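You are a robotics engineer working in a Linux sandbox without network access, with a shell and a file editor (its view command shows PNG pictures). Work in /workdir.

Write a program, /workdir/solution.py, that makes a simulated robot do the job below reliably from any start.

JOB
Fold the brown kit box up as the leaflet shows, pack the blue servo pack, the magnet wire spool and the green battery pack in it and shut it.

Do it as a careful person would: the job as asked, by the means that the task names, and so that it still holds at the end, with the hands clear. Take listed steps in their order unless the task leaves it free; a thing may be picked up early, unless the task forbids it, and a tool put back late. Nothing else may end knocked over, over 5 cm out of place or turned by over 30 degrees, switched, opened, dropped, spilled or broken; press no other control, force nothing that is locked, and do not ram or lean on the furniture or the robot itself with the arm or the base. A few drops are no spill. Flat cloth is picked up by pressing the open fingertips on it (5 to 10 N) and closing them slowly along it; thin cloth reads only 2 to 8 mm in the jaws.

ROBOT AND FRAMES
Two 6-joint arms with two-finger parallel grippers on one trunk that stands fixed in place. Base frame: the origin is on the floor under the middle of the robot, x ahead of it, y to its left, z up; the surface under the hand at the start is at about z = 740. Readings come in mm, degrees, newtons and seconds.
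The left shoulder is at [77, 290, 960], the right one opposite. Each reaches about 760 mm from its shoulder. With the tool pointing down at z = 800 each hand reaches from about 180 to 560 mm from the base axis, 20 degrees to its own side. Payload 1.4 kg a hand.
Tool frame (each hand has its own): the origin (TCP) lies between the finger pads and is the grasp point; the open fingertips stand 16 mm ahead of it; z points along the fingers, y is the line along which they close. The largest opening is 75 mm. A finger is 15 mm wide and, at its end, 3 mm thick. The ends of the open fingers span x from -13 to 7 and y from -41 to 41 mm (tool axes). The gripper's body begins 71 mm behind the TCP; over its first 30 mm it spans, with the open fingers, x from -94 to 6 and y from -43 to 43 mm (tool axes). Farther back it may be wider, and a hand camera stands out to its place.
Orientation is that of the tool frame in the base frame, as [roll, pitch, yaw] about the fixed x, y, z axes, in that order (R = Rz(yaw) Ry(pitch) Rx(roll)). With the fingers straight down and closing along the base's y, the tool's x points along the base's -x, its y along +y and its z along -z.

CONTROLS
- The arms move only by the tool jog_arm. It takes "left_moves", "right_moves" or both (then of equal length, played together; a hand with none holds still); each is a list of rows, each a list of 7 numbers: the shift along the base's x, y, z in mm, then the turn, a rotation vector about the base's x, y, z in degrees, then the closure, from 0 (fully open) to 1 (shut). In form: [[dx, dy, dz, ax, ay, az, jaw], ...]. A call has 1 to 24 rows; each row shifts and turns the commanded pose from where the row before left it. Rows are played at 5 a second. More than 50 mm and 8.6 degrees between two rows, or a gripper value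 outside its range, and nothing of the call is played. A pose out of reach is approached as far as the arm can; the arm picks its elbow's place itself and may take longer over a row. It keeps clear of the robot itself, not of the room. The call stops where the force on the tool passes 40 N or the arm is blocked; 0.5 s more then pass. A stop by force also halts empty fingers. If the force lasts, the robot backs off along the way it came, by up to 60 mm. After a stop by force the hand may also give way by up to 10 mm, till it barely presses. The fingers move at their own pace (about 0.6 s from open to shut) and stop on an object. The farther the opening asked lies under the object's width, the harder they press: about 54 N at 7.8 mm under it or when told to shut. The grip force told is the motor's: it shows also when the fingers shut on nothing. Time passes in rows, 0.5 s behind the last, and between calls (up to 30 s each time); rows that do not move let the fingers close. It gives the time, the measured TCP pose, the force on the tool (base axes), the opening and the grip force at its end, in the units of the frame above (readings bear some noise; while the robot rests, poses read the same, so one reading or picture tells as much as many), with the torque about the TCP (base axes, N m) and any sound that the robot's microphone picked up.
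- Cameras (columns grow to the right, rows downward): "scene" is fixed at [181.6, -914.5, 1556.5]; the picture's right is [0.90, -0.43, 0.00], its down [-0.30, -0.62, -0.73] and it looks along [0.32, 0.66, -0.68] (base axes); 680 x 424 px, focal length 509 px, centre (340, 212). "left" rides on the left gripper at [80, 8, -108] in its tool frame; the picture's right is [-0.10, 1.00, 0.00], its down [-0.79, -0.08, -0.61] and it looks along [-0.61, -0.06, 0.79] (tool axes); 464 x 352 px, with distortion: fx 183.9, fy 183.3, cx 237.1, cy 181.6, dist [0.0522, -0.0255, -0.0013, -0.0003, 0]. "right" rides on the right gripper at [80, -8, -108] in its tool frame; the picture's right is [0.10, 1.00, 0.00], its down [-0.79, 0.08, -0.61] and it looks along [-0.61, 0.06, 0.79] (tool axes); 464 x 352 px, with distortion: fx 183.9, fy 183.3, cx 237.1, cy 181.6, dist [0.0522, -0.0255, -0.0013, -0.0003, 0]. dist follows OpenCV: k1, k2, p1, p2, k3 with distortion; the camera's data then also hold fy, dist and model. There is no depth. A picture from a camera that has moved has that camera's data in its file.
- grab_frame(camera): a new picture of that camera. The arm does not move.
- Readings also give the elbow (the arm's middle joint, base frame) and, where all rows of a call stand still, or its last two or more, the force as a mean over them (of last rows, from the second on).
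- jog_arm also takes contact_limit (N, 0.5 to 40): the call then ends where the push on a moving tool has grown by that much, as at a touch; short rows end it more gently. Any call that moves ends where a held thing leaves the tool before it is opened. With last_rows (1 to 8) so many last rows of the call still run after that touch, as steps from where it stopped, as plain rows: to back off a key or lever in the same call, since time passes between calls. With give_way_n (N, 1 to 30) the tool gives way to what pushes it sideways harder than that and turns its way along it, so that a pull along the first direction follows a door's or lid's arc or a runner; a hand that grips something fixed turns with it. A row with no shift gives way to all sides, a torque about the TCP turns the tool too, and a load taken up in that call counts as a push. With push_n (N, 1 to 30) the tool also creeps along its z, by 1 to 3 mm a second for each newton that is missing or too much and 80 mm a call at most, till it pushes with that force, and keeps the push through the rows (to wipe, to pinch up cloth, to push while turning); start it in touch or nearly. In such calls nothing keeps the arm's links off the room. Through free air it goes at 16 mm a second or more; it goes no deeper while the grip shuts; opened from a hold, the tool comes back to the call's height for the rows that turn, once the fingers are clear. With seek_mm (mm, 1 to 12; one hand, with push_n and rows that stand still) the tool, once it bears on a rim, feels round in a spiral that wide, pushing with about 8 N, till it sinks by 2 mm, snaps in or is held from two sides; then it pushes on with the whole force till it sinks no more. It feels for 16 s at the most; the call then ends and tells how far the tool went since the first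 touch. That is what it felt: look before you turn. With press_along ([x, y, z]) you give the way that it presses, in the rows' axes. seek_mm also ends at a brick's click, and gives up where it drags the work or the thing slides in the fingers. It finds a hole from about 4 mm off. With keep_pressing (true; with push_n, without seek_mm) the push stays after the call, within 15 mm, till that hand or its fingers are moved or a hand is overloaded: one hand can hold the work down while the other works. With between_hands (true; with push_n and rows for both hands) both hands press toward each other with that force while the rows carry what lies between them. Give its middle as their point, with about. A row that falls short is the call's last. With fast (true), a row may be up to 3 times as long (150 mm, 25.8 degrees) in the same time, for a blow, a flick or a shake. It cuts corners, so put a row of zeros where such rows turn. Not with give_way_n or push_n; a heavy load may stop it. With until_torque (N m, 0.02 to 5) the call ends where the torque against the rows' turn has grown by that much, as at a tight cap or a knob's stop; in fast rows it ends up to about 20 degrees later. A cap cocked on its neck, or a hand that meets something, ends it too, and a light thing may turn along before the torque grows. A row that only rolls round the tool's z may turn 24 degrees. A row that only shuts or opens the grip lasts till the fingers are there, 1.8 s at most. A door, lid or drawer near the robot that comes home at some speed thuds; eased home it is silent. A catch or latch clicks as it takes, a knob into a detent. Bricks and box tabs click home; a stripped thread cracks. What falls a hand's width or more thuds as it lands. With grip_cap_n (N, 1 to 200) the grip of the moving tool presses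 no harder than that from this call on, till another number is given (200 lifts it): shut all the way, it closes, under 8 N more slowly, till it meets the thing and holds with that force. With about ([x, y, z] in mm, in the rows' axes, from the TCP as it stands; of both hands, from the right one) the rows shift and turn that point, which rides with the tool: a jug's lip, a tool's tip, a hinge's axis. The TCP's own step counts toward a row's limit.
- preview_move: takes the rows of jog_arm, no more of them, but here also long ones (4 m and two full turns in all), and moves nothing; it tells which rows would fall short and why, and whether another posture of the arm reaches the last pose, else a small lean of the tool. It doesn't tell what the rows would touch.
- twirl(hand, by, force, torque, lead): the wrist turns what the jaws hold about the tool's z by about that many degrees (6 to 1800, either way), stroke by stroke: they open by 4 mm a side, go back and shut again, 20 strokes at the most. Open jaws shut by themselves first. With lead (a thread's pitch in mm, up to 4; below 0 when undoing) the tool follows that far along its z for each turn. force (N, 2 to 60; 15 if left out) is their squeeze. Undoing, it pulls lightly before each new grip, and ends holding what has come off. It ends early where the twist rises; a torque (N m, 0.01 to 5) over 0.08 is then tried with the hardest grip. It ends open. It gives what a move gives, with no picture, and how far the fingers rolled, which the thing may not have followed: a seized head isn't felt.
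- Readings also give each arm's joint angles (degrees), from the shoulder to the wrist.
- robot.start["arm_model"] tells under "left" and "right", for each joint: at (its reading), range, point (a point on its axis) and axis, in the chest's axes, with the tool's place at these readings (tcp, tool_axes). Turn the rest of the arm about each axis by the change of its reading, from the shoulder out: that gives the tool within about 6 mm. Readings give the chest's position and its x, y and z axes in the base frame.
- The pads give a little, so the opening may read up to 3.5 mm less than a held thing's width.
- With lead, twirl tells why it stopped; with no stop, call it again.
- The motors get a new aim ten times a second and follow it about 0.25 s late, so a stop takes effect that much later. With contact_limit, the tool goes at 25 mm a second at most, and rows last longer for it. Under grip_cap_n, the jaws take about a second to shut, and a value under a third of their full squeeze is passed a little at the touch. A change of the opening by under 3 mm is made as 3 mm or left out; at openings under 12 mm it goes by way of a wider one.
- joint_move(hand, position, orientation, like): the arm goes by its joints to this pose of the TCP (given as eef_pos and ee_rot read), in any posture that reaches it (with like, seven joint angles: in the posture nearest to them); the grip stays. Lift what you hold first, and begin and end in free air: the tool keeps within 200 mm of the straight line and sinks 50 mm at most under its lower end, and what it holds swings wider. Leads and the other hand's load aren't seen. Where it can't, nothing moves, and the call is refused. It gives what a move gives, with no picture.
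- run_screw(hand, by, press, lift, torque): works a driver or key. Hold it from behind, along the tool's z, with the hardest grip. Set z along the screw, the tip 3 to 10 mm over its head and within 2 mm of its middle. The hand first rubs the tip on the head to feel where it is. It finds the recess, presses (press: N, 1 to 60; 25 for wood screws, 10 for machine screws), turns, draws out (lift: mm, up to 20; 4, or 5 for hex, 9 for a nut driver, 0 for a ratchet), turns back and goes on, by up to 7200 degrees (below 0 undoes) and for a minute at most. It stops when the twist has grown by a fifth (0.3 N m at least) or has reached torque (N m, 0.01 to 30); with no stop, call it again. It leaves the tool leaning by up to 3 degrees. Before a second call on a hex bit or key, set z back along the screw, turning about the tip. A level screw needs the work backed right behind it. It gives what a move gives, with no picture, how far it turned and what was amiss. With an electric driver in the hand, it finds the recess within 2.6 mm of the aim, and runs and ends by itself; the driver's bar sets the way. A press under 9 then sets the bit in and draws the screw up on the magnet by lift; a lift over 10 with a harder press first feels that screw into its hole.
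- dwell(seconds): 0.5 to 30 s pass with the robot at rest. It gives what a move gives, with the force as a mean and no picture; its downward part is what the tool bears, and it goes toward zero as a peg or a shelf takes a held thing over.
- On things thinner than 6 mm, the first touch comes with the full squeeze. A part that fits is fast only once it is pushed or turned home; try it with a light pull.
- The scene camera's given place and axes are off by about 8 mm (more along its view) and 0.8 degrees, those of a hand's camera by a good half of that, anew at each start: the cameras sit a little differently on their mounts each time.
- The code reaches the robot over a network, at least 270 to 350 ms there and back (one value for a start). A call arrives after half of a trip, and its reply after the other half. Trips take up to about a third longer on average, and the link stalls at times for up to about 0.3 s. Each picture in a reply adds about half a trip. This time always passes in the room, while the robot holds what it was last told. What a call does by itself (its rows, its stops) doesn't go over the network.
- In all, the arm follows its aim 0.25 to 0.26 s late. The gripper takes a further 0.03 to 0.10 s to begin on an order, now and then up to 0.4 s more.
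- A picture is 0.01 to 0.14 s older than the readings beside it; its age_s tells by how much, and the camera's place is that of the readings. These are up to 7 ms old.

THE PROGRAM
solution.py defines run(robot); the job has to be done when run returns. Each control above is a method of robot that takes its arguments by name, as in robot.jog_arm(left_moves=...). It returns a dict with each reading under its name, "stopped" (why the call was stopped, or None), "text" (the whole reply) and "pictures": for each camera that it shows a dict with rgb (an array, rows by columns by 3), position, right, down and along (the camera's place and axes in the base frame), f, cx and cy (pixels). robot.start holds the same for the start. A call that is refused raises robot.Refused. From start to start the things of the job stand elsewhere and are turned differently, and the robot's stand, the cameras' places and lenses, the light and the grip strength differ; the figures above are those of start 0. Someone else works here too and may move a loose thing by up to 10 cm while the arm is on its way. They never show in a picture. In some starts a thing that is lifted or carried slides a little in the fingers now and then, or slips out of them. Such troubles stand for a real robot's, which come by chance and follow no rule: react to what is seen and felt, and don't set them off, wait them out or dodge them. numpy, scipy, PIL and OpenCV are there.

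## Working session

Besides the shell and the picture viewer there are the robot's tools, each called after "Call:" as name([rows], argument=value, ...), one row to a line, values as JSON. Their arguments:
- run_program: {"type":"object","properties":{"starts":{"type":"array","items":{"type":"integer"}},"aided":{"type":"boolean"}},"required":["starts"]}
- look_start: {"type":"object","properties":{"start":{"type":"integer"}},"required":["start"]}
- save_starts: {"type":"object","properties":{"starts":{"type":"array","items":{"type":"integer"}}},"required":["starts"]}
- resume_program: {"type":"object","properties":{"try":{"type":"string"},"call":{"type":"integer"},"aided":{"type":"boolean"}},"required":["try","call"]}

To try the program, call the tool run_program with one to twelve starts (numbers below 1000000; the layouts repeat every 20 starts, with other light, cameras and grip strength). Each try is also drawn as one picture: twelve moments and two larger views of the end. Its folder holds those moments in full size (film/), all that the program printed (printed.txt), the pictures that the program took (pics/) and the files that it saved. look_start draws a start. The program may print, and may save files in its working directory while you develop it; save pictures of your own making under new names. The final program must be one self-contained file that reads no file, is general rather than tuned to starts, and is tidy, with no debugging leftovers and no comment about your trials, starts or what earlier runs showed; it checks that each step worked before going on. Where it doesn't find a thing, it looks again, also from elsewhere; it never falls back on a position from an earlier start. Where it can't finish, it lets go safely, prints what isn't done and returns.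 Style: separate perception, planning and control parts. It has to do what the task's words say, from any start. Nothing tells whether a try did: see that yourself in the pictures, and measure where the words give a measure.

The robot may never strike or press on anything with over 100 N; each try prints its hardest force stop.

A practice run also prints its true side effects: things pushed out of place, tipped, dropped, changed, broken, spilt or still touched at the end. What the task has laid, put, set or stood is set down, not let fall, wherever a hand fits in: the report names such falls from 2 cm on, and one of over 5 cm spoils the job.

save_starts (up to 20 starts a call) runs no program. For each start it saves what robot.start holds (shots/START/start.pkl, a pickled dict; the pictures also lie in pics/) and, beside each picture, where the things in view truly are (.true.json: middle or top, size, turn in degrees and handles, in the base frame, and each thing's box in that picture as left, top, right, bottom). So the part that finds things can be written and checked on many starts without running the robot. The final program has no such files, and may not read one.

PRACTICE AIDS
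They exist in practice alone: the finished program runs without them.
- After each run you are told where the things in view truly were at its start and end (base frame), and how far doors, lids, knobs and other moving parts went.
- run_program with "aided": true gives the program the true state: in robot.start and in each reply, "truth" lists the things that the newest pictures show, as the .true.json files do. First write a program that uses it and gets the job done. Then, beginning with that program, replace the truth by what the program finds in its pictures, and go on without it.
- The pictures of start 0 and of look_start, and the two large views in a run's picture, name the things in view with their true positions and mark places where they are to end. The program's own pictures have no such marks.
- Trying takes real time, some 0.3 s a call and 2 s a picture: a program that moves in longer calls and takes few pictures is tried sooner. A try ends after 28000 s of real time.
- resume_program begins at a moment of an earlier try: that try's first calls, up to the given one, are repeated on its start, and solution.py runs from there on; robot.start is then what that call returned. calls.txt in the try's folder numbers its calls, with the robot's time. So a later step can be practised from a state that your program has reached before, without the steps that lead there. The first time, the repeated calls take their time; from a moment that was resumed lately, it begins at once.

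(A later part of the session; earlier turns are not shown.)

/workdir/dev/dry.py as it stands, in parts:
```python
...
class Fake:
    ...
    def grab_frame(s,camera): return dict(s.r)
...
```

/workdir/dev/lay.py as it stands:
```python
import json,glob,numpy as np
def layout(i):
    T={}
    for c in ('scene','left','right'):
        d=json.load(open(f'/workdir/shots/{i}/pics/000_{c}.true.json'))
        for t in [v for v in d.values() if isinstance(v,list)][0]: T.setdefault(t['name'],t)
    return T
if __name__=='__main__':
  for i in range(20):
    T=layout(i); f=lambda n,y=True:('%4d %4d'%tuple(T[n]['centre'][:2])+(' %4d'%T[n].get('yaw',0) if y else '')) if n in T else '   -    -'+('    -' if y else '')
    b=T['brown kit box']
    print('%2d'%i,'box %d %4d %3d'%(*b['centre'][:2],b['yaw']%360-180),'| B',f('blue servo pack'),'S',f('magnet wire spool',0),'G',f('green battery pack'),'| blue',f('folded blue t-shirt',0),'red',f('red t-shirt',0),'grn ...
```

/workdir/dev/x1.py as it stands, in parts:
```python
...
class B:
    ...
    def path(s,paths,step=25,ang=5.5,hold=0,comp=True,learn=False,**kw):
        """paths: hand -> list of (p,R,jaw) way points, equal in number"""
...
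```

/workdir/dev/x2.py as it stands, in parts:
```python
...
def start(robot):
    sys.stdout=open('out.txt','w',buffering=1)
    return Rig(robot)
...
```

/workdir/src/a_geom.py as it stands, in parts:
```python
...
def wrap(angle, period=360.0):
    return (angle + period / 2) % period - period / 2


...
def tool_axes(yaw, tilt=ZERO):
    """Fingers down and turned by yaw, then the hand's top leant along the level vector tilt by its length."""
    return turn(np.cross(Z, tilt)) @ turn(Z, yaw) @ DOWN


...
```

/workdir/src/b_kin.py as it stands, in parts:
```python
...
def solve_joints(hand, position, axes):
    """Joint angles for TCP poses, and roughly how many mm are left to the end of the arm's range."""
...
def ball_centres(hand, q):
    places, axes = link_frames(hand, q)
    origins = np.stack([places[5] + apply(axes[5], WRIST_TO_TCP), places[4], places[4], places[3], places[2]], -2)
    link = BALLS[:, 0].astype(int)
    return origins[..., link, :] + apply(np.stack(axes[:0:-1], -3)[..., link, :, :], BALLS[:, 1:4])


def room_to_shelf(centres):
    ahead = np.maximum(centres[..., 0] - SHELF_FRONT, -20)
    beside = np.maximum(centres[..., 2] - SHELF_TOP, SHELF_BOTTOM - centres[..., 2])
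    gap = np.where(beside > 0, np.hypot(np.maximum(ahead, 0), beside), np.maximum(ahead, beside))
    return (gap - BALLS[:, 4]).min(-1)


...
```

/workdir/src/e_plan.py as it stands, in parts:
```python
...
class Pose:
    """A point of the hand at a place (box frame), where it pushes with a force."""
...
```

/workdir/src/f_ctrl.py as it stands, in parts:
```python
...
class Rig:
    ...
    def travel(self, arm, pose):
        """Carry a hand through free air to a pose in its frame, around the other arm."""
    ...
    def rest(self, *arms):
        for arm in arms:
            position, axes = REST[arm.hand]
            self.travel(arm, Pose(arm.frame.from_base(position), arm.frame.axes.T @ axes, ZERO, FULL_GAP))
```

View /workdir/view/a.png

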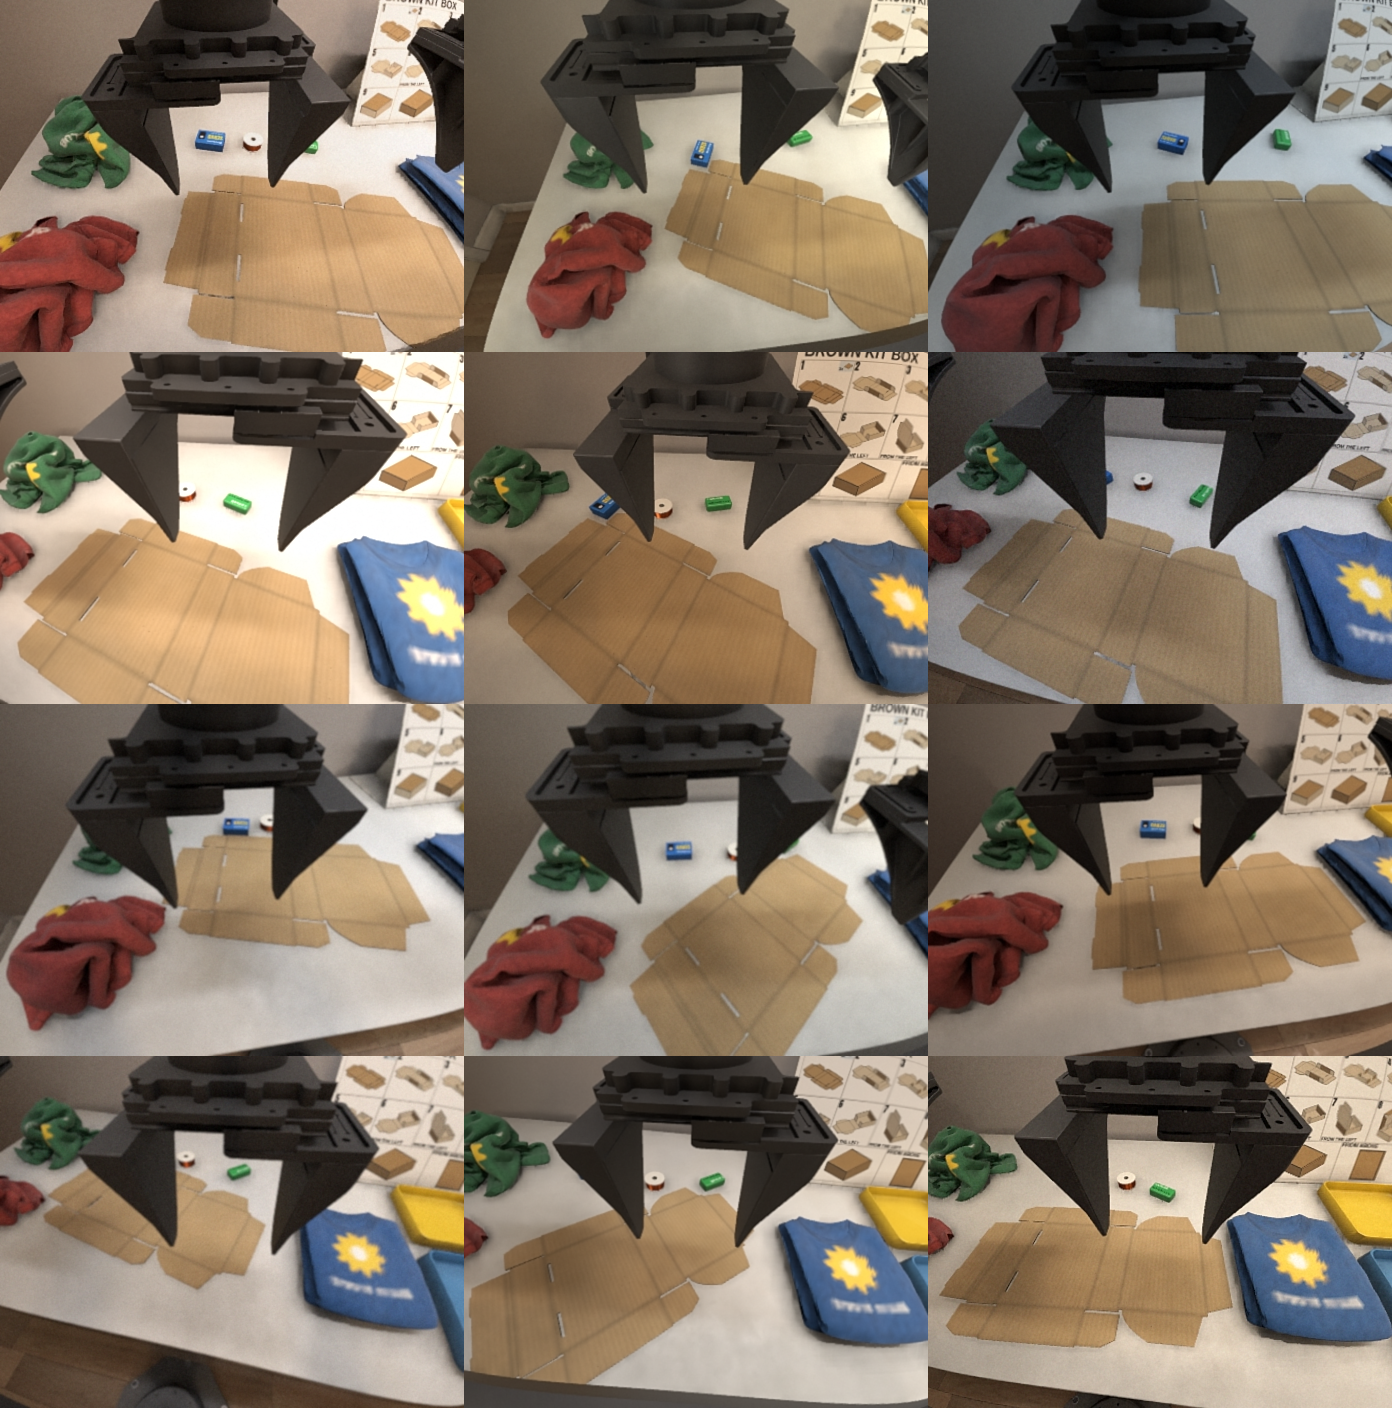

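```bash
cd /workdir; cat > dev/w2.py <<'E'
import glob,pickle,sys
sys.path.insert(0,'/workdir/dev')
exec(''.join(open(f).read() for f in sorted(glob.glob('/workdir/src/[abce]_*.py'))))
from lay import layout
np.set_printoptions(precision=1,suppress=True,linewidth=200)
for i in range(20):
    L=layout(i); b=[t for t in L.values() if t['name']=='brown kit box'][0]; red=[t for t in L.values() if t['name'].startswith('red')]
    st=pickle.load(open(f'/workdir/shots/{i}/start.pkl','rb'))
    print(i,vec(*b['centre'][:2]),wrap(b['yaw']+180),'red',red and red[0]['centre'][:2],[(t['name'][:3],*np.round(t['centre'][:2]).astype(int).tolist()) for t in L.values() if any(k in t['name'] for k in('servo','spool','battery'))],st['left_eef_pos'],st['right_eef_pos'])
for h,s in (('left',1),('right',-1)):
    for p,yaw,tilt in (((400,190,880),-60,(-8,8)),((470,110,865),10,(-22,10)),((330,130,870),-110,(0,-5))):
        q,room=solve_joints(h,vec(p[0],s*p[1],p[2]),tool_axes(s*yaw,vec(tilt[0],s*tilt[1],0))); print(h,q.round(),room,room_to_shelf(ball_centres(h,q)))
E
python dev/w2.py
```

```text
0 [306.  16.] -14.0 red [] [('blu', 556, 111), ('mag', 542, 10), ('gre', 519, -115)] [310.0, 118.4, 951.4] [307.0, -124.9, 951.2]
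1 [305.  -3.] -23.0 red [295.0, 301.0] [('blu', 550, 15), ('mag', 555, -72), ('gre', 516, -204)] [317.1, 98.3, 978.3] [281.1, -177.8, 1016.7]
2 [353.  72.] 30.0 red [345.0, 402.0] [('blu', 559, 133), ('mag', 580, 9), ('gre', 586, -106)] [337.9, 206.5, 951.4] [309.6, -118.8, 951.1]
3 [342.  32.] -25.0 red [] [('blu', 526, 123), ('mag', 520, -8), ('gre', 545, -137)] [300.2, 151.6, 1018.4] [314.5, -103.0, 951.1]
4 [281. -13.] 3.0 red [295.0, 301.0] [('blu', 539, 60), ('mag', 549, -86), ('gre', 519, -194)] [321.7, 96.3, 951.0] [285.6, -171.2, 995.4]
5 [342.  29.] -8.0 red [345.0, 352.0] [('blu', 600, 102), ('mag', 595, -20), ('gre', 569, -163)] [349.4, 182.9, 950.8] [313.6, -107.9, 951.3]
6 [327. -20.] 3.0 red [345.0, 301.0] [('blu', 599, 72), ('mag', 586, -22), ('gre', 574, -161)] [303.0, 141.9, 982.7] [347.3, -185.3, 951.1]
7 [335.  -9.] 5.0 red [] [('blu', 527, 30), ('mag', 554, -98), ('gre', 541, -191)] [314.3, 105.7, 951.5] [331.3, -212.8, 951.0]
8 [340. 105.] 4.0 red [295.0, 402.0] [('blu', 556, 125), ('mag', 507, 4), ('gre', 524, -105)] [340.4, 202.6, 951.1] [265.7, -74.6, 1005.6]
9 [501. 121.] -14.0 red [395.0, 401.0] [('blu', 664, 133), ('mag', 665, 46), ('gre', 646, -105)] [348.0, 187.7, 950.8] [307.6, -121.5, 951.5]
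10 [447.   5.] -6.0 red [395.0, 302.0] [('blu', 627, 33), ('mag', 649, -117), ('gre', 626, -201)] [260.8, 78.1, 981.4] [295.8, -152.4, 985.5]
11 [336. 100.] 2.0 red [] [('blu', 577, 175), ('mag', 606, 42), ('gre', 553, -61)] [299.5, 145.3, 974.2] [315.0, -101.8, 981.1]
12 [298.  78.] 35.0 red [] [('blu', 551, 172), ('mag', 535, 24), ('gre', 553, -116)] [290.4, 161.9, 994.5] [265.4, -52.5, 951.8]
13 [409.  86.] -2.0 red [395.0, 402.0] [('blu', 617, 93), ('mag', 667, -18), ('gre', 644, -118)] [254.7, 469.6, 1015.2] [304.7, -131.1, 1004.8]
14 [295. 120.] 27.0 red [] [('blu', 567, 214), ('mag', 536, 88), ('gre', 537, -61)] [317.6, 235.3, 950.4] [269.1, -46.6, 950.4]
15 [370.  62.] 1.0 red [] [('blu', 599, 108), ('mag', 598, -19), ('gre', 564, -115)] [304.3, 133.9, 950.7] [306.3, -125.9, 951.5]
16 [397. 133.] 1.0 red [345.0, 452.0] [('blu', 580, 218), ('mag', 603, 122), ('gre', 595, -56)] [320.6, 232.5, 950.9] [262.2, -66.4, 992.8]
17 [336.  55.] 4.0 red [345.0, 402.0] [('blu', 580, 123), ('mag', 584, 33), ('gre', 589, -62)] [328.2, 219.3, 1002.2] [342.1, -495.8, 950.8]
18 [295. -95.] 19.0 red [] [('blu', 525, -1), ('mag', 513, -101), ('gre', 550, -216)] [270.8, 35.2, 985.2] [321.6, -227.0, 973.9]
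19 [361. 141.] 19.0 red [] [('blu', 616, 181), ('mag', 566, 89), ('gre', 576, 8)] [294.9, 261.1, 1004.5] [267.4, -31.1, 951.8]
left [-20.  20. 103.  46.   5.  39.] 83.1049057359086 187.40390776322826
left [-21.  30.  95.  31.   1. -32.] 113.52812544052722 184.24526835876583
left [-42.  21. 107.  56.  -4.  68.] 64.06965433443338 97.23448201422121
right [ 20.  20. 103.  46.  -5. -39.] 83.1049057359086 187.40390776322826
right [21. 30. 95. 31. -1. 32.] 113.52812544052722 185.10507928590403
right [ 42.  21. 107.  56.   4. -68.] 64.06965433443338 97.23448201422121
```

```bash
cd /workdir; cat > solution.py <<'E'
exec(open('/workdir/dev/hook.py').read())
@wrapped
def run(robot):
    rig=Rig(robot)
    rig.rest(rig['left'],rig['right']); robot.grab_frame(camera='scene')
    for h,s in (('left',1),('right',-1)):
        arm=rig[h]; robot.grab_frame(camera=h)
        for p,yaw,tilt in (((400,190,140),-60,(-8,8)),((470,90,125),10,(-22,10)),((350,110,130),-115,(5,-12))):
            rig.travel(arm,Pose(vec(p[0],s*p[1],p[2]),tool_axes(s*yaw,vec(tilt[0],s*tilt[1],0)),ZERO,FULL_GAP)); robot.grab_frame(camera=h)
        rig.rest(arm)
E
python dev/dry.py
```

```text
1 lines
```

Call:
run_program(starts=[1,3,6,9,10,12,17,18], aided=true)

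```text
start 1: the program ran to its end; ended at 49 s after 21 calls; force stops 0; side effects: none; picture: runs/059_start1/film.png
truly, at the start (base frame, mm): brown kit box middle [305.0, -3.0, 741.0], turned 157.0 degrees; blue servo pack middle [550.0, 15.0, 752.0], turned 24.0 degrees; brown kit box inside top [305.0, -5.0, 743.0], turned 157.0 degrees; magnet wire spool middle [555.0, -72.0, 751.0], turned -3.0 degrees; green battery pack middle [516.0, -204.0, 751.0], turned -10.0 degrees; brown kit box front wall middle [344.0, 88.0, 741.0], turned to -0.0 degrees (shut 90.0, open 0.0); brown kit box wall top middle [355.0, 114.0, 741.0], turned to -0.0 degrees (shut 90.0, open 0.0); brown kit box inner wall middle [366.0, 139.0, 741.0], turned to -0.0 degrees (shut 90.0, open 0.0); brown kit box right front ear middle [245.0, 131.0, 741.0], turned to -0.0 degrees (shut 90.0, open 0.0); brown kit box right side middle [205.0, 39.0, 741.0], turned to 0.0 degrees (shut 90.0, open 0.0); brown kit box left front ear middle [445.0, 47.0, 741.0], turned to -0.0 degrees (shut 90.0, open 0.0); brown kit box lid middle [230.0, -181.0, 741.0], turned to -0.0 degrees (shut 90.0, open 0.0); brown kit box left lid wing middle [319.0, -223.0, 741.0], turned to 0.0 degrees (shut 90.0, open 0.0); red t-shirt middle [295.0, 301.0, 775.0], its own corners (two of the hem, then the upper outer ends) [[250.0, 296.0, 743.0], [290.0, 289.0, 741.0], [341.0, 229.0, 741.0], [275.0, 403.0, 741.0]], the middle of its top edge [349.0, 316.0, 747.0], 20% lying open; brown kit box back wall middle [267.0, -95.0, 741.0], turned to -0.0 degrees (shut 90.0, open 0.0); brown kit box left back ear middle [367.0, -137.0, 741.0], turned to 0.0 degrees (shut 90.0, open 0.0)
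truly, at the end (base frame, mm): brown kit box middle [305.0, -3.0, 741.0], turned 157.0 degrees; blue servo pack middle [550.0, 15.0, 752.0], turned 24.0 degrees; brown kit box inside top [305.0, -5.0, 743.0], turned 157.0 degrees; magnet wire spool middle [555.0, -72.0, 751.0], turned -3.0 degrees; green battery pack middle [516.0, -204.0, 751.0], turned -10.0 degrees; red t-shirt middle [295.0, 301.0, 775.0], its own corners (two of the hem, then the upper outer ends) [[250.0, 296.0, 743.0], [290.0, 289.0, 741.0], [341.0, 229.0, 741.0], [275.0, 403.0, 741.0]], the middle of its top edge [349.0, 316.0, 747.0], 20% lying open; folded blue t-shirt middle [346.0, -450.0, 771.0], turned -89.0 degrees; folded blue t-shirt middle [349.0, -446.0, 750.0], turned -91.0 degrees; brown kit box left lid wing middle [319.0, -223.0, 741.0], turned to 0.0 degrees (shut 90.0, open 0.0); brown kit box lid flap middle [195.0, -264.0, 741.0], turned to 0.0 degrees (shut 90.0, open 0.0); brown kit box lid middle [230.0, -181.0, 741.0], turned to -0.0 degrees (shut 90.0, open 0.0); brown kit box right front ear middle [245.0, 131.0, 741.0], turned to -0.0 degrees (shut 90.0, open 0.0); brown kit box inner wall middle [366.0, 139.0, 741.0], turned to -0.0 degrees (shut 90.0, open 0.0); brown kit box left back ear middle [367.0, -137.0, 741.0], turned to 0.0 degrees (shut 90.0, open 0.0); brown kit box wall top middle [355.0, 114.0, 741.0], turned to -0.0 degrees (shut 90.0, open 0.0); green t-shirt middle [553.0, 314.0, 775.0], its own corners (two of the hem, then the upper outer ends) [[598.0, 320.0, 743.0], [558.0, 327.0, 741.0], [507.0, 387.0, 741.0], [573.0, 213.0, 741.0]], the middle of its top edge [499.0, 300.0, 747.0], 20% lying open
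truly, parts that move: brown kit box front wall turns from 90 (shut) to 0 (open) degrees: -0 at the start, -0 to -0 on the way, -0 at the end; brown kit box wall top turns from 90 (shut) to 0 (open) degrees: -0 at the start, -0 to -0 on the way, -0 at the end; brown kit box inner wall turns from 90 (shut) to 0 (open) degrees: -0 at the start, -0 to -0 on the way, -0 at the end; brown kit box right front ear turns from 90 (shut) to 0 (open) degrees: -0 at the start, -0 to -0 on the way, -0 at the end; brown kit box right side turns from 90 (shut) to 0 (open) degrees: 0 at the start, 0 to 0 on the way, 0 at the end; brown kit box left front ear turns from 90 (shut) to 0 (open) degrees: -0 at the start, -0 to -0 on the way, -0 at the end; brown kit box lid turns from 90 (shut) to 0 (open) degrees: -0 at the start, -0 to -0 on the way, -0 at the end; brown kit box left lid wing turns from 90 (shut) to 0 (open) degrees: 0 at the start, 0 to 0 on the way, 0 at the end

start 3: the program ran to its end; ended at 49 s after 21 calls; force stops 0; side effects: none; picture: runs/059_start3/film.png
truly, at the start (base frame, mm): brown kit box middle [342.0, 32.0, 741.0], turned 155.0 degrees; blue servo pack middle [526.0, 123.0, 752.0], turned 157.0 degrees; brown kit box inside top [341.0, 31.0, 743.0], turned 155.0 degrees; magnet wire spool middle [520.0, -8.0, 751.0], turned -102.0 degrees; green battery pack middle [545.0, -137.0, 751.0], turned -77.0 degrees; brown kit box back wall middle [300.0, -58.0, 741.0], turned to -0.0 degrees (shut 90.0, open 0.0); brown kit box lid middle [261.0, -143.0, 741.0], turned to 0.0 degrees (shut 90.0, open 0.0); brown kit box left back ear middle [399.0, -103.0, 741.0], turned to 0.0 degrees (shut 90.0, open 0.0); brown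 kit box left lid wing middle [349.0, -187.0, 741.0], turned to 0.0 degrees (shut 90.0, open 0.0); brown kit box right back ear middle [202.0, -12.0, 741.0], turned to 0.0 degrees (shut 90.0, open 0.0); brown kit box right lid wing middle [171.0, -105.0, 741.0], turned to 0.0 degrees (shut 90.0, open 0.0); brown kit box left side middle [441.0, -13.0, 741.0], turned to -0.0 degrees (shut 90.0, open 0.0); brown kit box lid flap middle [224.0, -224.0, 741.0], turned to 0.0 degrees (shut 90.0, open 0.0); brown kit box right front ear middle [286.0, 169.0, 741.0], turned to -0.0 degrees (shut 90.0, open 0.0); brown kit box right side middle [243.0, 78.0, 741.0], turned to -0.0 degrees (shut 90.0, open 0.0); brown kit box front wall middle [384.0, 123.0, 741.0], turned to -0.0 degrees (shut 90.0, open 0.0)
truly, at the end (base frame, mm): brown kit box middle [342.0, 32.0, 741.0], turned 155.0 degrees; blue servo pack middle [526.0, 123.0, 752.0], turned 157.0 degrees; brown kit box inside top [341.0, 31.0, 743.0], turned 155.0 degrees; magnet wire spool middle [520.0, -8.0, 751.0], turned -102.0 degrees; green battery pack middle [545.0, -137.0, 751.0], turned -77.0 degrees; red t-shirt middle [295.0, 352.0, 775.0], its own corners (two of the hem, then the upper outer ends) [[249.0, 346.0, 743.0], [290.0, 339.0, 741.0], [341.0, 279.0, 741.0], [275.0, 453.0, 741.0]], the middle of its top edge [349.0, 366.0, 747.0], 21% lying open; folded blue t-shirt middle [346.0, -400.0, 771.0], turned -89.0 degrees; folded blue t-shirt middle [349.0, -396.0, 750.0], turned -91.0 degrees; brown kit box lid flap middle [224.0, -224.0, 741.0], turned to 0.0 degrees (shut 90.0, open 0.0); brown kit box left lid wing middle [349.0, -187.0, 741.0], turned to 0.0 degrees (shut 90.0, open 0.0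); brown kit box right front ear middle [286.0, 169.0, 741.0], turned to -0.0 degrees (shut 90.0, open 0.0); brown kit box lid middle [261.0, -143.0, 741.0], turned to 0.0 degrees (shut 90.0, open 0.0); brown kit box inner wall middle [407.0, 173.0, 741.0], turned to 0.0 degrees (shut 90.0, open 0.0); brown kit box wall top middle [395.0, 148.0, 741.0], turned to -0.0 degrees (shut 90.0, open 0.0); brown kit box front wall middle [384.0, 123.0, 741.0], turned to -0.0 degrees (shut 90.0, open 0.0); green t-shirt middle [553.0, 364.0, 775.0], its own corners (two of the hem, then the upper outer ends) [[598.0, 370.0, 743.0], [558.0, 377.0, 741.0], [507.0, 437.0, 741.0], [573.0, 263.0, 741.0]], the middle of its top edge [499.0, 350.0, 747.0], 20% lying open
truly, parts that move: brown kit box back wall turns from 90 (shut) to 0 (open) degrees: -0 at the start, -0 to -0 on the way, -0 at the end; brown kit box lid turns from 90 (shut) to 0 (open) degrees: 0 at the start, 0 to 0 on the way, 0 at the end; brown kit box left back ear turns from 90 (shut) to 0 (open) degrees: 0 at the start, 0 to 0 on the way, 0 at the end; brown kit box left lid wing turns from 90 (shut) to 0 (open) degrees: 0 at the start, 0 to 0 on the way, 0 at the end; brown kit box right back ear turns from 90 (shut) to 0 (open) degrees: 0 at the start, 0 to 0 on the way, 0 at the end; brown kit box right lid wing turns from 90 (shut) to 0 (open) degrees: 0 at the start, 0 to 0 on the way, 0 at the end; brown kit box left side turns from 90 (shut) to 0 (open) degrees: -0 at the start, -0 to -0 on the way, -0 at the end; brown kit box lid flap turns from 90 (shut) to 0 (open) degrees: 0 at the start, 0 to 0 on the way, 0 at the end

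start 6: the program ran to its end; ended at 49 s after 21 calls; force stops 0; side effects: none; picture: runs/059_start6/film.png
truly, at the start (base frame, mm): brown kit box middle [327.0, -20.0, 741.0], turned -177.0 degrees; blue servo pack middle [599.0, 72.0, 752.0], turned -62.0 degrees; brown kit box inside top [327.0, -22.0, 743.0], turned -177.0 degrees; magnet wire spool middle [586.0, -22.0, 751.0], turned 109.0 degrees; green battery pack middle [574.0, -161.0, 751.0], turned 86.0 degrees; brown kit box lid middle [338.0, -213.0, 741.0], turned to 0.0 degrees (shut 90.0, open 0.0); brown kit box back wall middle [332.0, -119.0, 741.0], turned to -0.0 degrees (shut 90.0, open 0.0); brown kit box left lid wing middle [436.0, -211.0, 741.0], turned to 0.0 degrees (shut 90.0, open 0.0); brown kit box right lid wing middle [240.0, -221.0, 741.0], turned to 0.0 degrees (shut 90.0, open 0.0); brown kit box left back ear middle [441.0, -113.0, 741.0], turned to 0.0 degrees (shut 90.0, open 0.0); brown kit box inner wall middle [318.0, 134.0, 741.0], turned to 0.0 degrees (shut 90.0, open 0.0); brown kit box lid flap middle [342.0, -302.0, 741.0], turned to 0.0 degrees (shut 90.0, open 0.0); brown kit box wall top middle [320.0, 107.0, 741.0], turned to -0.0 degrees (shut 90.0, open 0.0); brown kit box right back ear middle [224.0, -125.0, 741.0], turned to 0.0 degrees (shut 90.0, open 0.0); brown kit box front wall middle [321.0, 79.0, 741.0], turned to -0.0 degrees (shut 90.0, open 0.0); red t-shirt middle [345.0, 301.0, 775.0], its own corners (two of the hem, then the upper outer ends) [[300.0, 296.0, 743.0], [340.0, 289.0, 741.0], [391.0, 229.0, 741.0], [325.0, 403.0, 741.0]], the middle of its top edge [399.0, 316.0, 747.0], 20% lying open
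truly, at the end (base frame, mm): brown kit box middle [327.0, -20.0, 741.0], turned -177.0 degrees; blue servo pack middle [599.0, 72.0, 752.0], turned -62.0 degrees; brown kit box inside top [327.0, -22.0, 743.0], turned -177.0 degrees; magnet wire spool middle [586.0, -22.0, 751.0], turned 109.0 degrees; green battery pack middle [574.0, -161.0, 751.0], turned 86.0 degrees; red t-shirt middle [345.0, 301.0, 775.0], its own corners (two of the hem, then the upper outer ends) [[300.0, 296.0, 743.0], [340.0, 289.0, 741.0], [391.0, 229.0, 741.0], [325.0, 403.0, 741.0]], the middle of its top edge [399.0, 316.0, 747.0], 20% lying open; brown kit box lid flap middle [342.0, -302.0, 741.0], turned to 0.0 degrees (shut 90.0, open 0.0); folded blue t-shirt middle [396.0, -450.0, 771.0], turned -89.0 degrees; brown kit box right lid wing middle [240.0, -221.0, 741.0], turned to 0.0 degrees (shut 90.0, open 0.0); folded blue t-shirt middle [399.0, -446.0, 750.0], turned -91.0 degrees; brown kit box lid middle [338.0, -213.0, 741.0], turned to 0.0 degrees (shut 90.0, open 0.0); brown kit box left lid wing middle [436.0, -211.0, 741.0], turned to 0.0 degrees (shut 90.0, open 0.0); brown kit box inner wall middle [318.0, 134.0, 741.0], turned to 0.0 degrees (shut 90.0, open 0.0); brown kit box back wall middle [332.0, -119.0, 741.0], turned to -0.0 degrees (shut 90.0, open 0.0); brown kit box right back ear middle [224.0, -125.0, 741.0], turned to 0.0 degrees (shut 90.0, open 0.0); brown kit box wall top middle [320.0, 107.0, 741.0], turned to -0.0 degrees (shut 90.0, open 0.0)
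truly, parts that move: brown kit box lid turns from 90 (shut) to 0 (open) degrees: 0 at the start, 0 to 0 on the way, 0 at the end; brown kit box back wall turns from 90 (shut) to 0 (open) degrees: -0 at the start, -0 to -0 on the way, -0 at the end; brown kit box left lid wing turns from 90 (shut) to 0 (open) degrees: 0 at the start, 0 to 0 on the way, 0 at the end; brown kit box right lid wing turns from 90 (shut) to 0 (open) degrees: 0 at the start, 0 to 0 on the way, 0 at the end; brown kit box left back ear turns from 90 (shut) to 0 (open) degrees: 0 at the start, 0 to 0 on the way, 0 at the end; brown kit box inner wall turns from 90 (shut) to 0 (open) degrees: 0 at the start, 0 to 0 on the way, 0 at the end; brown kit box lid flap turns from 90 (shut) to 0 (open) degrees: 0 at the start, 0 to 0 on the way, 0 at the end; brown kit box wall top turns from 90 (shut) to 0 (open) degrees: -0 at the start, -0 to -0 on the way, -0 at the end

start 9: the program ran to its end; ended at 51 s after 21 calls; force stops 0; side effects: none; picture: runs/059_start9/film.png
truly, at the start (base frame, mm): brown kit box middle [501.0, 121.0, 741.0], turned 166.0 degrees; blue servo pack middle [664.0, 133.0, 752.0], turned 77.0 degrees; brown kit box inside top [501.0, 119.0, 743.0], turned 166.0 degrees; magnet wire spool middle [665.0, 46.0, 751.0], turned 168.0 degrees; green battery pack middle [646.0, -105.0, 751.0], turned 130.0 degrees; brown kit box right side middle [396.0, 147.0, 741.0], turned to -0.0 degrees (shut 90.0, open 0.0); brown kit box right front ear middle [420.0, 244.0, 741.0], turned to -0.0 degrees (shut 90.0, open 0.0); brown kit box right lid wing middle [359.0, -46.0, 741.0], turned to 0.0 degrees (shut 90.0, open 0.0); brown kit box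 lid flap middle [434.0, -154.0, 741.0], turned to 0.0 degrees (shut 90.0, open 0.0); brown kit box right back ear middle [372.0, 51.0, 741.0], turned to 0.0 degrees (shut 90.0, open 0.0); brown kit box lid middle [455.0, -67.0, 741.0], turned to 0.0 degrees (shut 90.0, open 0.0); brown kit box front wall middle [525.0, 217.0, 741.0], turned to -0.0 degrees (shut 90.0, open 0.0); red t-shirt middle [395.0, 401.0, 775.0], its own corners (two of the hem, then the upper outer ends) [[350.0, 396.0, 743.0], [390.0, 389.0, 741.0], [441.0, 329.0, 741.0], [375.0, 503.0, 741.0]], the middle of its top edge [449.0, 416.0, 747.0], 20% lying open; brown kit box wall top middle [532.0, 244.0, 741.0], turned to -0.0 degrees (shut 90.0, open 0.0); brown kit box inner wall middle [538.0, 271.0, 741.0], turned to 0.0 degrees (shut 90.0, open 0.0); brown kit box back wall middle [478.0, 24.0, 741.0], turned to -0.0 degrees (shut 90.0, open 0.0)
truly, at the end (base frame, mm): brown kit box middle [501.0, 121.0, 741.0], turned 166.0 degrees; blue servo pack middle [664.0, 133.0, 752.0], turned 77.0 degrees; brown kit box inside top [501.0, 119.0, 743.0], turned 166.0 degrees; magnet wire spool middle [665.0, 46.0, 751.0], turned 168.0 degrees; green battery pack middle [646.0, -105.0, 751.0], turned 130.0 degrees; red t-shirt middle [395.0, 401.0, 775.0], its own corners (two of the hem, then the upper outer ends) [[350.0, 396.0, 743.0], [390.0, 389.0, 741.0], [441.0, 329.0, 741.0], [375.0, 503.0, 741.0]], the middle of its top edge [449.0, 416.0, 747.0], 20% lying open; folded blue t-shirt middle [446.0, -350.0, 771.0], turned -89.0 degrees; folded blue t-shirt middle [449.0, -346.0, 750.0], turned -91.0 degrees; brown kit box right front ear middle [420.0, 244.0, 741.0], turned to -0.0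 degrees (shut 90.0, open 0.0); brown kit box right side middle [396.0, 147.0, 741.0], turned to -0.0 degrees (shut 90.0, open 0.0); blue tray middle [379.0, -570.0, 757.0], turned -90.0 degrees; brown kit box lid flap middle [434.0, -154.0, 741.0], turned to 0.0 degrees (shut 90.0, open 0.0); brown kit box inner wall middle [538.0, 271.0, 741.0], turned to 0.0 degrees (shut 90.0, open 0.0); brown kit box wall top middle [532.0, 244.0, 741.0], turned to -0.0 degrees (shut 90.0, open 0.0); brown kit box front wall middle [525.0, 217.0, 741.0], turned to -0.0 degrees (shut 90.0, open 0.0); brown kit box right back ear middle [372.0, 51.0, 741.0], turned to 0.0 degrees (shut 90.0, open 0.0)
truly, parts that move: brown kit box right side turns from 90 (shut) to 0 (open) degrees: -0 at the start, -0 to -0 on the way, -0 at the end; brown kit box right front ear turns from 90 (shut) to 0 (open) degrees: -0 at the start, -0 to -0 on the way, -0 at the end; brown kit box right lid wing turns from 90 (shut) to 0 (open) degrees: 0 at the start, 0 to 0 on the way, 0 at the end; brown kit box lid flap turns from 90 (shut) to 0 (open) degrees: 0 at the start, 0 to 0 on the way, 0 at the end; brown kit box right back ear turns from 90 (shut) to 0 (open) degrees: 0 at the start, 0 to 0 on the way, 0 at the end; brown kit box lid turns from 90 (shut) to 0 (open) degrees: 0 at the start, 0 to 0 on the way, 0 at the end; brown kit box front wall turns from 90 (shut) to 0 (open) degrees: -0 at the start, -0 to -0 on the way, -0 at the end; brown kit box wall top turns from 90 (shut) to 0 (open) degrees: -0 at the start, -0 to -0 on the way, -0 at the end

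start 10: the program ran to its end; ended at 50 s after 21 calls; force stops 0; side effects: none; picture: runs/059_start10/film.png
truly, at the start (base frame, mm): brown kit box middle [447.0, 5.0, 741.0], turned 174.0 degrees; blue servo pack middle [627.0, 33.0, 752.0], turned -22.0 degrees; brown kit box inside top [447.0, 3.0, 743.0], turned 174.0 degrees; magnet wire spool middle [649.0, -117.0, 751.0], turned -42.0 degrees; green battery pack middle [626.0, -201.0, 751.0], turned 110.0 degrees; brown kit box right lid wing middle [328.0, -180.0, 741.0], turned to 0.0 degrees (shut 90.0, open 0.0); brown kit box right front ear middle [350.0, 116.0, 741.0], turned to -0.0 degrees (shut 90.0, open 0.0); brown kit box right back ear middle [328.0, -82.0, 741.0], turned to 0.0 degrees (shut 90.0, open 0.0); brown kit box right side middle [339.0, 16.0, 741.0], turned to -0.0 degrees (shut 90.0, open 0.0); brown kit box lid middle [426.0, -188.0, 741.0], turned to 0.0 degrees (shut 90.0, open 0.0); brown kit box back wall middle [436.0, -94.0, 741.0], turned to -0.0 degrees (shut 90.0, open 0.0); brown kit box lid flap middle [417.0, -276.0, 741.0], turned to 0.0 degrees (shut 90.0, open 0.0); brown kit box front wall middle [457.0, 103.0, 741.0], turned to -0.0 degrees (shut 90.0, open 0.0); brown kit box wall top middle [460.0, 131.0, 741.0], turned to -0.0 degrees (shut 90.0, open 0.0); brown kit box inner wall middle [463.0, 158.0, 741.0], turned to 0.0 degrees (shut 90.0, open 0.0); red t-shirt middle [395.0, 302.0, 775.0], its own corners (two of the hem, then the upper outer ends) [[350.0, 296.0, 743.0], [390.0, 289.0, 741.0], [441.0, 229.0, 741.0], [375.0, 403.0, 741.0]], the middle of its top edge [449.0, 316.0, 747.0], 20% lying open
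truly, at the end (base frame, mm): brown kit box middle [447.0, 5.0, 741.0], turned 174.0 degrees; blue servo pack middle [627.0, 33.0, 752.0], turned -22.0 degrees; brown kit box inside top [447.0, 3.0, 743.0], turned 174.0 degrees; magnet wire spool middle [649.0, -117.0, 751.0], turned -42.0 degrees; green battery pack middle [626.0, -201.0, 751.0], turned 110.0 degrees; red t-shirt middle [395.0, 302.0, 775.0], its own corners (two of the hem, then the upper outer ends) [[350.0, 296.0, 743.0], [390.0, 289.0, 741.0], [441.0, 229.0, 741.0], [375.0, 403.0, 741.0]], the middle of its top edge [449.0, 316.0, 747.0], 20% lying open; brown kit box lid flap middle [417.0, -276.0, 741.0], turned to 0.0 degrees (shut 90.0, open 0.0); folded blue t-shirt middle [446.0, -450.0, 771.0], turned -89.0 degrees; brown kit box right lid wing middle [328.0, -180.0, 741.0], turned to 0.0 degrees (shut 90.0, open 0.0); folded blue t-shirt middle [449.0, -446.0, 750.0], turned -91.0 degrees; brown kit box lid middle [426.0, -188.0, 741.0], turned to 0.0 degrees (shut 90.0, open 0.0); brown kit box right front ear middle [350.0, 116.0, 741.0], turned to -0.0 degrees (shut 90.0, open 0.0); brown kit box inner wall middle [463.0, 158.0, 741.0], turned to 0.0 degrees (shut 90.0, open 0.0); brown kit box right back ear middle [328.0, -82.0, 741.0], turned to 0.0 degrees (shut 90.0, open 0.0); brown kit box wall top middle [460.0, 131.0, 741.0], turned to -0.0 degrees (shut 90.0, open 0.0); brown kit box left lid wing middle [523.0, -201.0, 741.0], turned to 0.0 degrees (shut 90.0, open 0.0)
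truly, parts that move: brown kit box right lid wing turns from 90 (shut) to 0 (open) degrees: 0 at the start, 0 to 0 on the way, 0 at the end; brown kit box right front ear turns from 90 (shut) to 0 (open) degrees: -0 at the start, -0 to -0 on the way, -0 at the end; brown kit box right back ear turns from 90 (shut) to 0 (open) degrees: 0 at the start, 0 to 0 on the way, 0 at the end; brown kit box right side turns from 90 (shut) to 0 (open) degrees: -0 at the start, -0 to -0 on the way, -0 at the end; brown kit box lid turns from 90 (shut) to 0 (open) degrees: 0 at the start, 0 to 0 on the way, 0 at the end; brown kit box back wall turns from 90 (shut) to 0 (open) degrees: -0 at the start, -0 to -0 on the way, -0 at the end; brown kit box lid flap turns from 90 (shut) to 0 (open) degrees: 0 at the start, 0 to 0 on the way, 0 at the end; brown kit box front wall turns from 90 (shut) to 0 (open) degrees: -0 at the start, -0 to -0 on the way, -0 at the end

start 12: the program ran to its end; ended at 49 s after 21 calls; force stops 0; side effects: none; picture: runs/059_start12/film.png
truly, at the start (base frame, mm): brown kit box middle [298.0, 78.0, 741.0], turned -145.0 degrees; blue servo pack middle [551.0, 172.0, 752.0], turned 88.0 degrees; brown kit box inside top [299.0, 77.0, 743.0], turned -145.0 degrees; magnet wire spool middle [535.0, 24.0, 751.0], turned -67.0 degrees; green battery pack middle [553.0, -116.0, 751.0], turned 123.0 degrees; brown kit box right back ear middle [266.0, -65.0, 741.0], turned to 0.0 degrees (shut 90.0, open 0.0); brown kit box right lid wing middle [330.0, -139.0, 741.0], turned to 0.0 degrees (shut 90.0, open 0.0); brown kit box right side middle [209.0, 16.0, 741.0], turned to -0.0 degrees (shut 90.0, open 0.0); brown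 kit box back wall middle [355.0, -3.0, 741.0], turned to -0.0 degrees (shut 90.0, open 0.0); brown kit box lid middle [409.0, -80.0, 741.0], turned to 0.0 degrees (shut 90.0, open 0.0); brown kit box front wall middle [241.0, 160.0, 741.0], turned to -0.0 degrees (shut 90.0, open 0.0); brown kit box wall top middle [225.0, 183.0, 741.0], turned to -0.0 degrees (shut 90.0, open 0.0); brown kit box left front ear middle [329.0, 223.0, 741.0], turned to -0.0 degrees (shut 90.0, open 0.0); brown kit box inner wall middle [209.0, 205.0, 741.0], turned to 0.0 degrees (shut 90.0, open 0.0); brown kit box left side middle [387.0, 140.0, 741.0], turned to -0.0 degrees (shut 90.0, open 0.0); brown kit box right front ear middle [151.0, 99.0, 741.0], turned to -0.0 degrees (shut 90.0, open 0.0)
truly, at the end (base frame, mm): brown kit box middle [298.0, 78.0, 741.0], turned -145.0 degrees; blue servo pack middle [551.0, 172.0, 752.0], turned 88.0 degrees; brown kit box inside top [299.0, 77.0, 743.0], turned -145.0 degrees; magnet wire spool middle [535.0, 24.0, 751.0], turned -67.0 degrees; green battery pack middle [553.0, -116.0, 751.0], turned 123.0 degrees; red t-shirt middle [295.0, 402.0, 775.0], its own corners (two of the hem, then the upper outer ends) [[249.0, 396.0, 743.0], [290.0, 389.0, 741.0], [341.0, 330.0, 741.0], [275.0, 504.0, 741.0]], the middle of its top edge [348.0, 416.0, 747.0], 20% lying open; folded blue t-shirt middle [346.0, -350.0, 771.0], turned -89.0 degrees; folded blue t-shirt middle [349.0, -346.0, 750.0], turned -91.0 degrees; brown kit box left front ear middle [329.0, 223.0, 741.0], turned to -0.0 degrees (shut 90.0, open 0.0); brown kit box inner wall middle [209.0, 205.0, 741.0], turned to 0.0 degrees (shut 90.0, open 0.0); brown kit box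 wall top middle [225.0, 183.0, 741.0], turned to -0.0 degrees (shut 90.0, open 0.0); brown kit box front wall middle [241.0, 160.0, 741.0], turned to -0.0 degrees (shut 90.0, open 0.0); brown kit box right lid wing middle [330.0, -139.0, 741.0], turned to 0.0 degrees (shut 90.0, open 0.0); brown kit box left side middle [387.0, 140.0, 741.0], turned to -0.0 degrees (shut 90.0, open 0.0); blue tray middle [279.0, -570.0, 757.0], turned -90.0 degrees; green t-shirt middle [553.0, 415.0, 775.0], its own corners (two of the hem, then the upper outer ends) [[598.0, 420.0, 743.0], [557.0, 427.0, 741.0], [507.0, 487.0, 741.0], [573.0, 313.0, 741.0]], the middle of its top edge [499.0, 401.0, 747.0], 20% lying open
truly, parts that move: brown kit box right back ear turns from 90 (shut) to 0 (open) degrees: 0 at the start, 0 to 0 on the way, 0 at the end; brown kit box right lid wing turns from 90 (shut) to 0 (open) degrees: 0 at the start, 0 to 0 on the way, 0 at the end; brown kit box right side turns from 90 (shut) to 0 (open) degrees: -0 at the start, -0 to -0 on the way, -0 at the end; brown kit box back wall turns from 90 (shut) to 0 (open) degrees: -0 at the start, -0 to -0 on the way, -0 at the end; brown kit box lid turns from 90 (shut) to 0 (open) degrees: 0 at the start, 0 to 0 on the way, 0 at the end; brown kit box front wall turns from 90 (shut) to 0 (open) degrees: -0 at the start, -0 to -0 on the way, -0 at the end; brown kit box wall top turns from 90 (shut) to 0 (open) degrees: -0 at the start, -0 to -0 on the way, -0 at the end; brown kit box left front ear turns from 90 (shut) to 0 (open) degrees: -0 at the start, -0 to -0 on the way, -0 at the end

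start 17: the program ran to its end; ended at 47 s after 21 calls; force stops 0; side effects: none; picture: runs/059_start17/film.png
truly, at the start (base frame, mm): brown kit box middle [336.0, 55.0, 741.0], turned -176.0 degrees; blue servo pack middle [580.0, 123.0, 752.0], turned 176.0 degrees; brown kit box inside top [336.0, 53.0, 743.0], turned -176.0 degrees; magnet wire spool middle [584.0, 33.0, 751.0], turned 9.0 degrees; green battery pack middle [589.0, -62.0, 751.0], turned -92.0 degrees; blue tray middle [329.0, -570.0, 757.0], turned -90.0 degrees; folded blue t-shirt middle [396.0, -350.0, 771.0], turned -89.0 degrees; folded blue t-shirt middle [399.0, -346.0, 750.0], turned -91.0 degrees; brown kit box inner wall middle [326.0, 209.0, 741.0], turned to 0.0 degrees (shut 90.0, open 0.0); brown kit box wall top middle [328.0, 182.0, 741.0], turned to -0.0 degrees (shut 90.0, open 0.0); brown kit box front wall middle [329.0, 154.0, 741.0], turned to -0.0 degrees (shut 90.0, open 0.0); brown kit box left front ear middle [438.0, 162.0, 741.0], turned to -0.0 degrees (shut 90.0, open 0.0); red t-shirt middle [345.0, 402.0, 775.0], its own corners (two of the hem, then the upper outer ends) [[300.0, 396.0, 743.0], [340.0, 389.0, 741.0], [391.0, 329.0, 741.0], [325.0, 503.0, 741.0]], the middle of its top edge [399.0, 416.0, 747.0], 20% lying open; yellow tray middle [532.0, -570.0, 755.0], turned -90.0 degrees; brown kit box right front ear middle [221.0, 148.0, 741.0], turned to -0.0 degrees (shut 90.0, open 0.0); brown kit box left side middle [444.0, 62.0, 741.0], turned to -0.0 degrees (shut 90.0, open 0.0)
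truly, at the end (base frame, mm): brown kit box middle [336.0, 55.0, 741.0], turned -176.0 degrees; blue servo pack middle [580.0, 123.0, 752.0], turned 176.0 degrees; brown kit box inside top [336.0, 53.0, 743.0], turned -176.0 degrees; magnet wire spool middle [584.0, 33.0, 751.0], turned 9.0 degrees; green battery pack middle [589.0, -62.0, 751.0], turned -92.0 degrees; red t-shirt middle [345.0, 402.0, 775.0], its own corners (two of the hem, then the upper outer ends) [[300.0, 396.0, 743.0], [340.0, 389.0, 741.0], [391.0, 329.0, 741.0], [325.0, 503.0, 741.0]], the middle of its top edge [399.0, 416.0, 747.0], 20% lying open; folded blue t-shirt middle [396.0, -350.0, 771.0], turned -89.0 degrees; folded blue t-shirt middle [399.0, -346.0, 750.0], turned -91.0 degrees; brown kit box inner wall middle [326.0, 209.0, 741.0], turned to 0.0 degrees (shut 90.0, open 0.0); brown kit box lid flap middle [353.0, -227.0, 741.0], turned to 0.0 degrees (shut 90.0, open 0.0); brown kit box wall top middle [328.0, 182.0, 741.0], turned to -0.0 degrees (shut 90.0, open 0.0); brown kit box front wall middle [329.0, 154.0, 741.0], turned to -0.0 degrees (shut 90.0, open 0.0); brown kit box right front ear middle [221.0, 148.0, 741.0], turned to -0.0 degrees (shut 90.0, open 0.0); brown kit box right lid wing middle [250.0, -147.0, 741.0], turned to 0.0 degrees (shut 90.0, open 0.0); brown kit box lid middle [348.0, -138.0, 741.0], turned to 0.0 degrees (shut 90.0, open 0.0); blue tray middle [329.0, -570.0, 757.0], turned -90.0 degrees
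truly, parts that move: brown kit box inner wall turns from 90 (shut) to 0 (open) degrees: 0 at the start, 0 to 0 on the way, 0 at the end; brown kit box wall top turns from 90 (shut) to 0 (open) degrees: -0 at the start, -0 to -0 on the way, -0 at the end; brown kit box front wall turns from 90 (shut) to 0 (open) degrees: -0 at the start, -0 to -0 on the way, -0 at the end; brown kit box left front ear turns from 90 (shut) to 0 (open) degrees: -0 at the start, -0 to -0 on the way, -0 at the end; brown kit box right front ear turns from 90 (shut) to 0 (open) degrees: -0 at the start, -0 to -0 on the way, -0 at the end; brown kit box left side turns from 90 (shut) to 0 (open) degrees: -0 at the start, -0 to -0 on the way, -0 at the end; brown kit box lid flap turns from 90 (shut) to 0 (open) degrees: 0 at the start, 0 to 0 on the way, 0 at the end; brown kit box right lid wing turns from 90 (shut) to 0 (open) degrees: 0 at the start, 0 to 0 on the way, 0 at the end

start 18: the program ran to its end; ended at 49 s after 21 calls; force stops 0; side effects: none; picture: runs/059_start18/film.png
truly, at the start (base frame, mm): brown kit box middle [295.0, -95.0, 741.0], turned -161.0 degrees; blue servo pack middle [525.0, -1.0, 752.0], turned -90.0 degrees; brown kit box inside top [296.0, -97.0, 743.0], turned -161.0 degrees; magnet wire spool middle [513.0, -101.0, 751.0], turned 90.0 degrees; green battery pack middle [550.0, -216.0, 751.0], turned 132.0 degrees; brown kit box back wall middle [328.0, -189.0, 741.0], turned to -0.0 degrees (shut 90.0, open 0.0); brown kit box lid middle [358.0, -278.0, 741.0], turned to 0.0 degrees (shut 90.0, open 0.0); brown kit box wall top middle [254.0, 25.0, 741.0], turned to -0.0 degrees (shut 90.0, open 0.0); brown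 kit box inner wall middle [245.0, 51.0, 741.0], turned to 0.0 degrees (shut 90.0, open 0.0); brown kit box front wall middle [263.0, -2.0, 741.0], turned to -0.0 degrees (shut 90.0, open 0.0); brown kit box right back ear middle [225.0, -224.0, 741.0], turned to 0.0 degrees (shut 90.0, open 0.0); brown kit box right lid wing middle [267.0, -313.0, 741.0], turned to 0.0 degrees (shut 90.0, open 0.0); brown kit box left front ear middle [365.0, 35.0, 741.0], turned to -0.0 degrees (shut 90.0, open 0.0); brown kit box left lid wing middle [452.0, -249.0, 741.0], turned to 0.0 degrees (shut 90.0, open 0.0); brown kit box left back ear middle [430.0, -153.0, 741.0], turned to 0.0 degrees (shut 90.0, open 0.0); brown kit box lid flap middle [388.0, -363.0, 741.0], turned to 0.0 degrees (shut 90.0, open 0.0)
truly, at the end (base frame, mm): brown kit box middle [295.0, -95.0, 741.0], turned -161.0 degrees; blue servo pack middle [525.0, -1.0, 752.0], turned -90.0 degrees; brown kit box inside top [296.0, -97.0, 743.0], turned -161.0 degrees; magnet wire spool middle [513.0, -101.0, 751.0], turned 90.0 degrees; green battery pack middle [550.0, -216.0, 751.0], turned 132.0 degrees; red t-shirt middle [295.0, 251.0, 775.0], its own corners (two of the hem, then the upper outer ends) [[250.0, 246.0, 743.0], [290.0, 239.0, 741.0], [341.0, 179.0, 741.0], [275.0, 353.0, 741.0]], the middle of its top edge [349.0, 266.0, 747.0], 20% lying open; brown kit box right lid wing middle [267.0, -313.0, 741.0], turned to 0.0 degrees (shut 90.0, open 0.0); brown kit box lid middle [358.0, -278.0, 741.0], turned to 0.0 degrees (shut 90.0, open 0.0); brown kit box lid flap middle [388.0, -363.0, 741.0], turned to 0.0 degrees (shut 90.0, open 0.0); folded blue t-shirt middle [346.0, -500.0, 771.0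], turned -89.0 degrees; brown kit box right back ear middle [225.0, -224.0, 741.0], turned to 0.0 degrees (shut 90.0, open 0.0); folded blue t-shirt middle [349.0, -496.0, 750.0], turned -91.0 degrees; brown kit box back wall middle [328.0, -189.0, 741.0], turned to -0.0 degrees (shut 90.0, open 0.0); brown kit box left lid wing middle [452.0, -249.0, 741.0], turned to 0.0 degrees (shut 90.0, open 0.0); brown kit box right side middle [193.0, -131.0, 741.0], turned to -0.0 degrees (shut 90.0, open 0.0); brown kit box left back ear middle [430.0, -153.0, 741.0], turned to 0.0 degrees (shut 90.0, open 0.0)
truly, parts that move: brown kit box back wall turns from 90 (shut) to 0 (open) degrees: -0 at the start, -0 to -0 on the way, -0 at the end; brown kit box lid turns from 90 (shut) to 0 (open) degrees: 0 at the start, 0 to 0 on the way, 0 at the end; brown kit box wall top turns from 90 (shut) to 0 (open) degrees: -0 at the start, -0 to -0 on the way, -0 at the end; brown kit box inner wall turns from 90 (shut) to 0 (open) degrees: 0 at the start, 0 to 0 on the way, 0 at the end; brown kit box front wall turns from 90 (shut) to 0 (open) degrees: -0 at the start, -0 to -0 on the way, -0 at the end; brown kit box right back ear turns from 90 (shut) to 0 (open) degrees: 0 at the start, 0 to 0 on the way, 0 at the end; brown kit box right lid wing turns from 90 (shut) to 0 (open) degrees: 0 at the start, 0 to 0 on the way, 0 at the end; brown kit box left front ear turns from 90 (shut) to 0 (open) degrees: -0 at the start, -0 to -0 on the way, -0 at the end
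```

```bash
cd /workdir; ls runs | tail -9; for d in $(ls -d runs/* | tail -8); do stat -c '%y %n' $d/out.txt $d/film.png; cat $d/out.txt | cut -c1-200; done
```

```text
058_start15
059_start1
059_start10
059_start12
059_start17
059_start18
059_start3
059_start6
059_start9
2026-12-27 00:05:40.942063800 +0000 runs/059_start1/out.txt
1970-01-01 00:00:00.000000000 +0000 runs/059_start1/film.png
end 49.2
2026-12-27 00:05:33.191694629 +0000 runs/059_start10/out.txt
1970-01-01 00:00:00.000000000 +0000 runs/059_start10/film.png
end 50.3
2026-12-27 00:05:30.762063428 +0000 runs/059_start12/out.txt
1970-01-01 00:00:00.000000000 +0000 runs/059_start12/film.png
end 49.1
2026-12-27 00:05:29.662063388 +0000 runs/059_start17/out.txt
1970-01-01 00:00:00.000000000 +0000 runs/059_start17/film.png
end 47.3
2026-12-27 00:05:05.286062497 +0000 runs/059_start18/out.txt
1970-01-01 00:00:00.000000000 +0000 runs/059_start18/film.png
end 49.0
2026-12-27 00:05:05.582114095 +0000 runs/059_start3/out.txt
1970-01-01 00:00:00.000000000 +0000 runs/059_start3/film.png
end 49.2
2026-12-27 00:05:02.966062412 +0000 runs/059_start6/out.txt
1970-01-01 00:00:00.000000000 +0000 runs/059_start6/film.png
end 48.5
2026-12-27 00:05:05.110683443 +0000 runs/059_start9/out.txt
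1970-01-01 00:00:00.000000000 +0000 runs/059_start9/film.png
end 50.6
```

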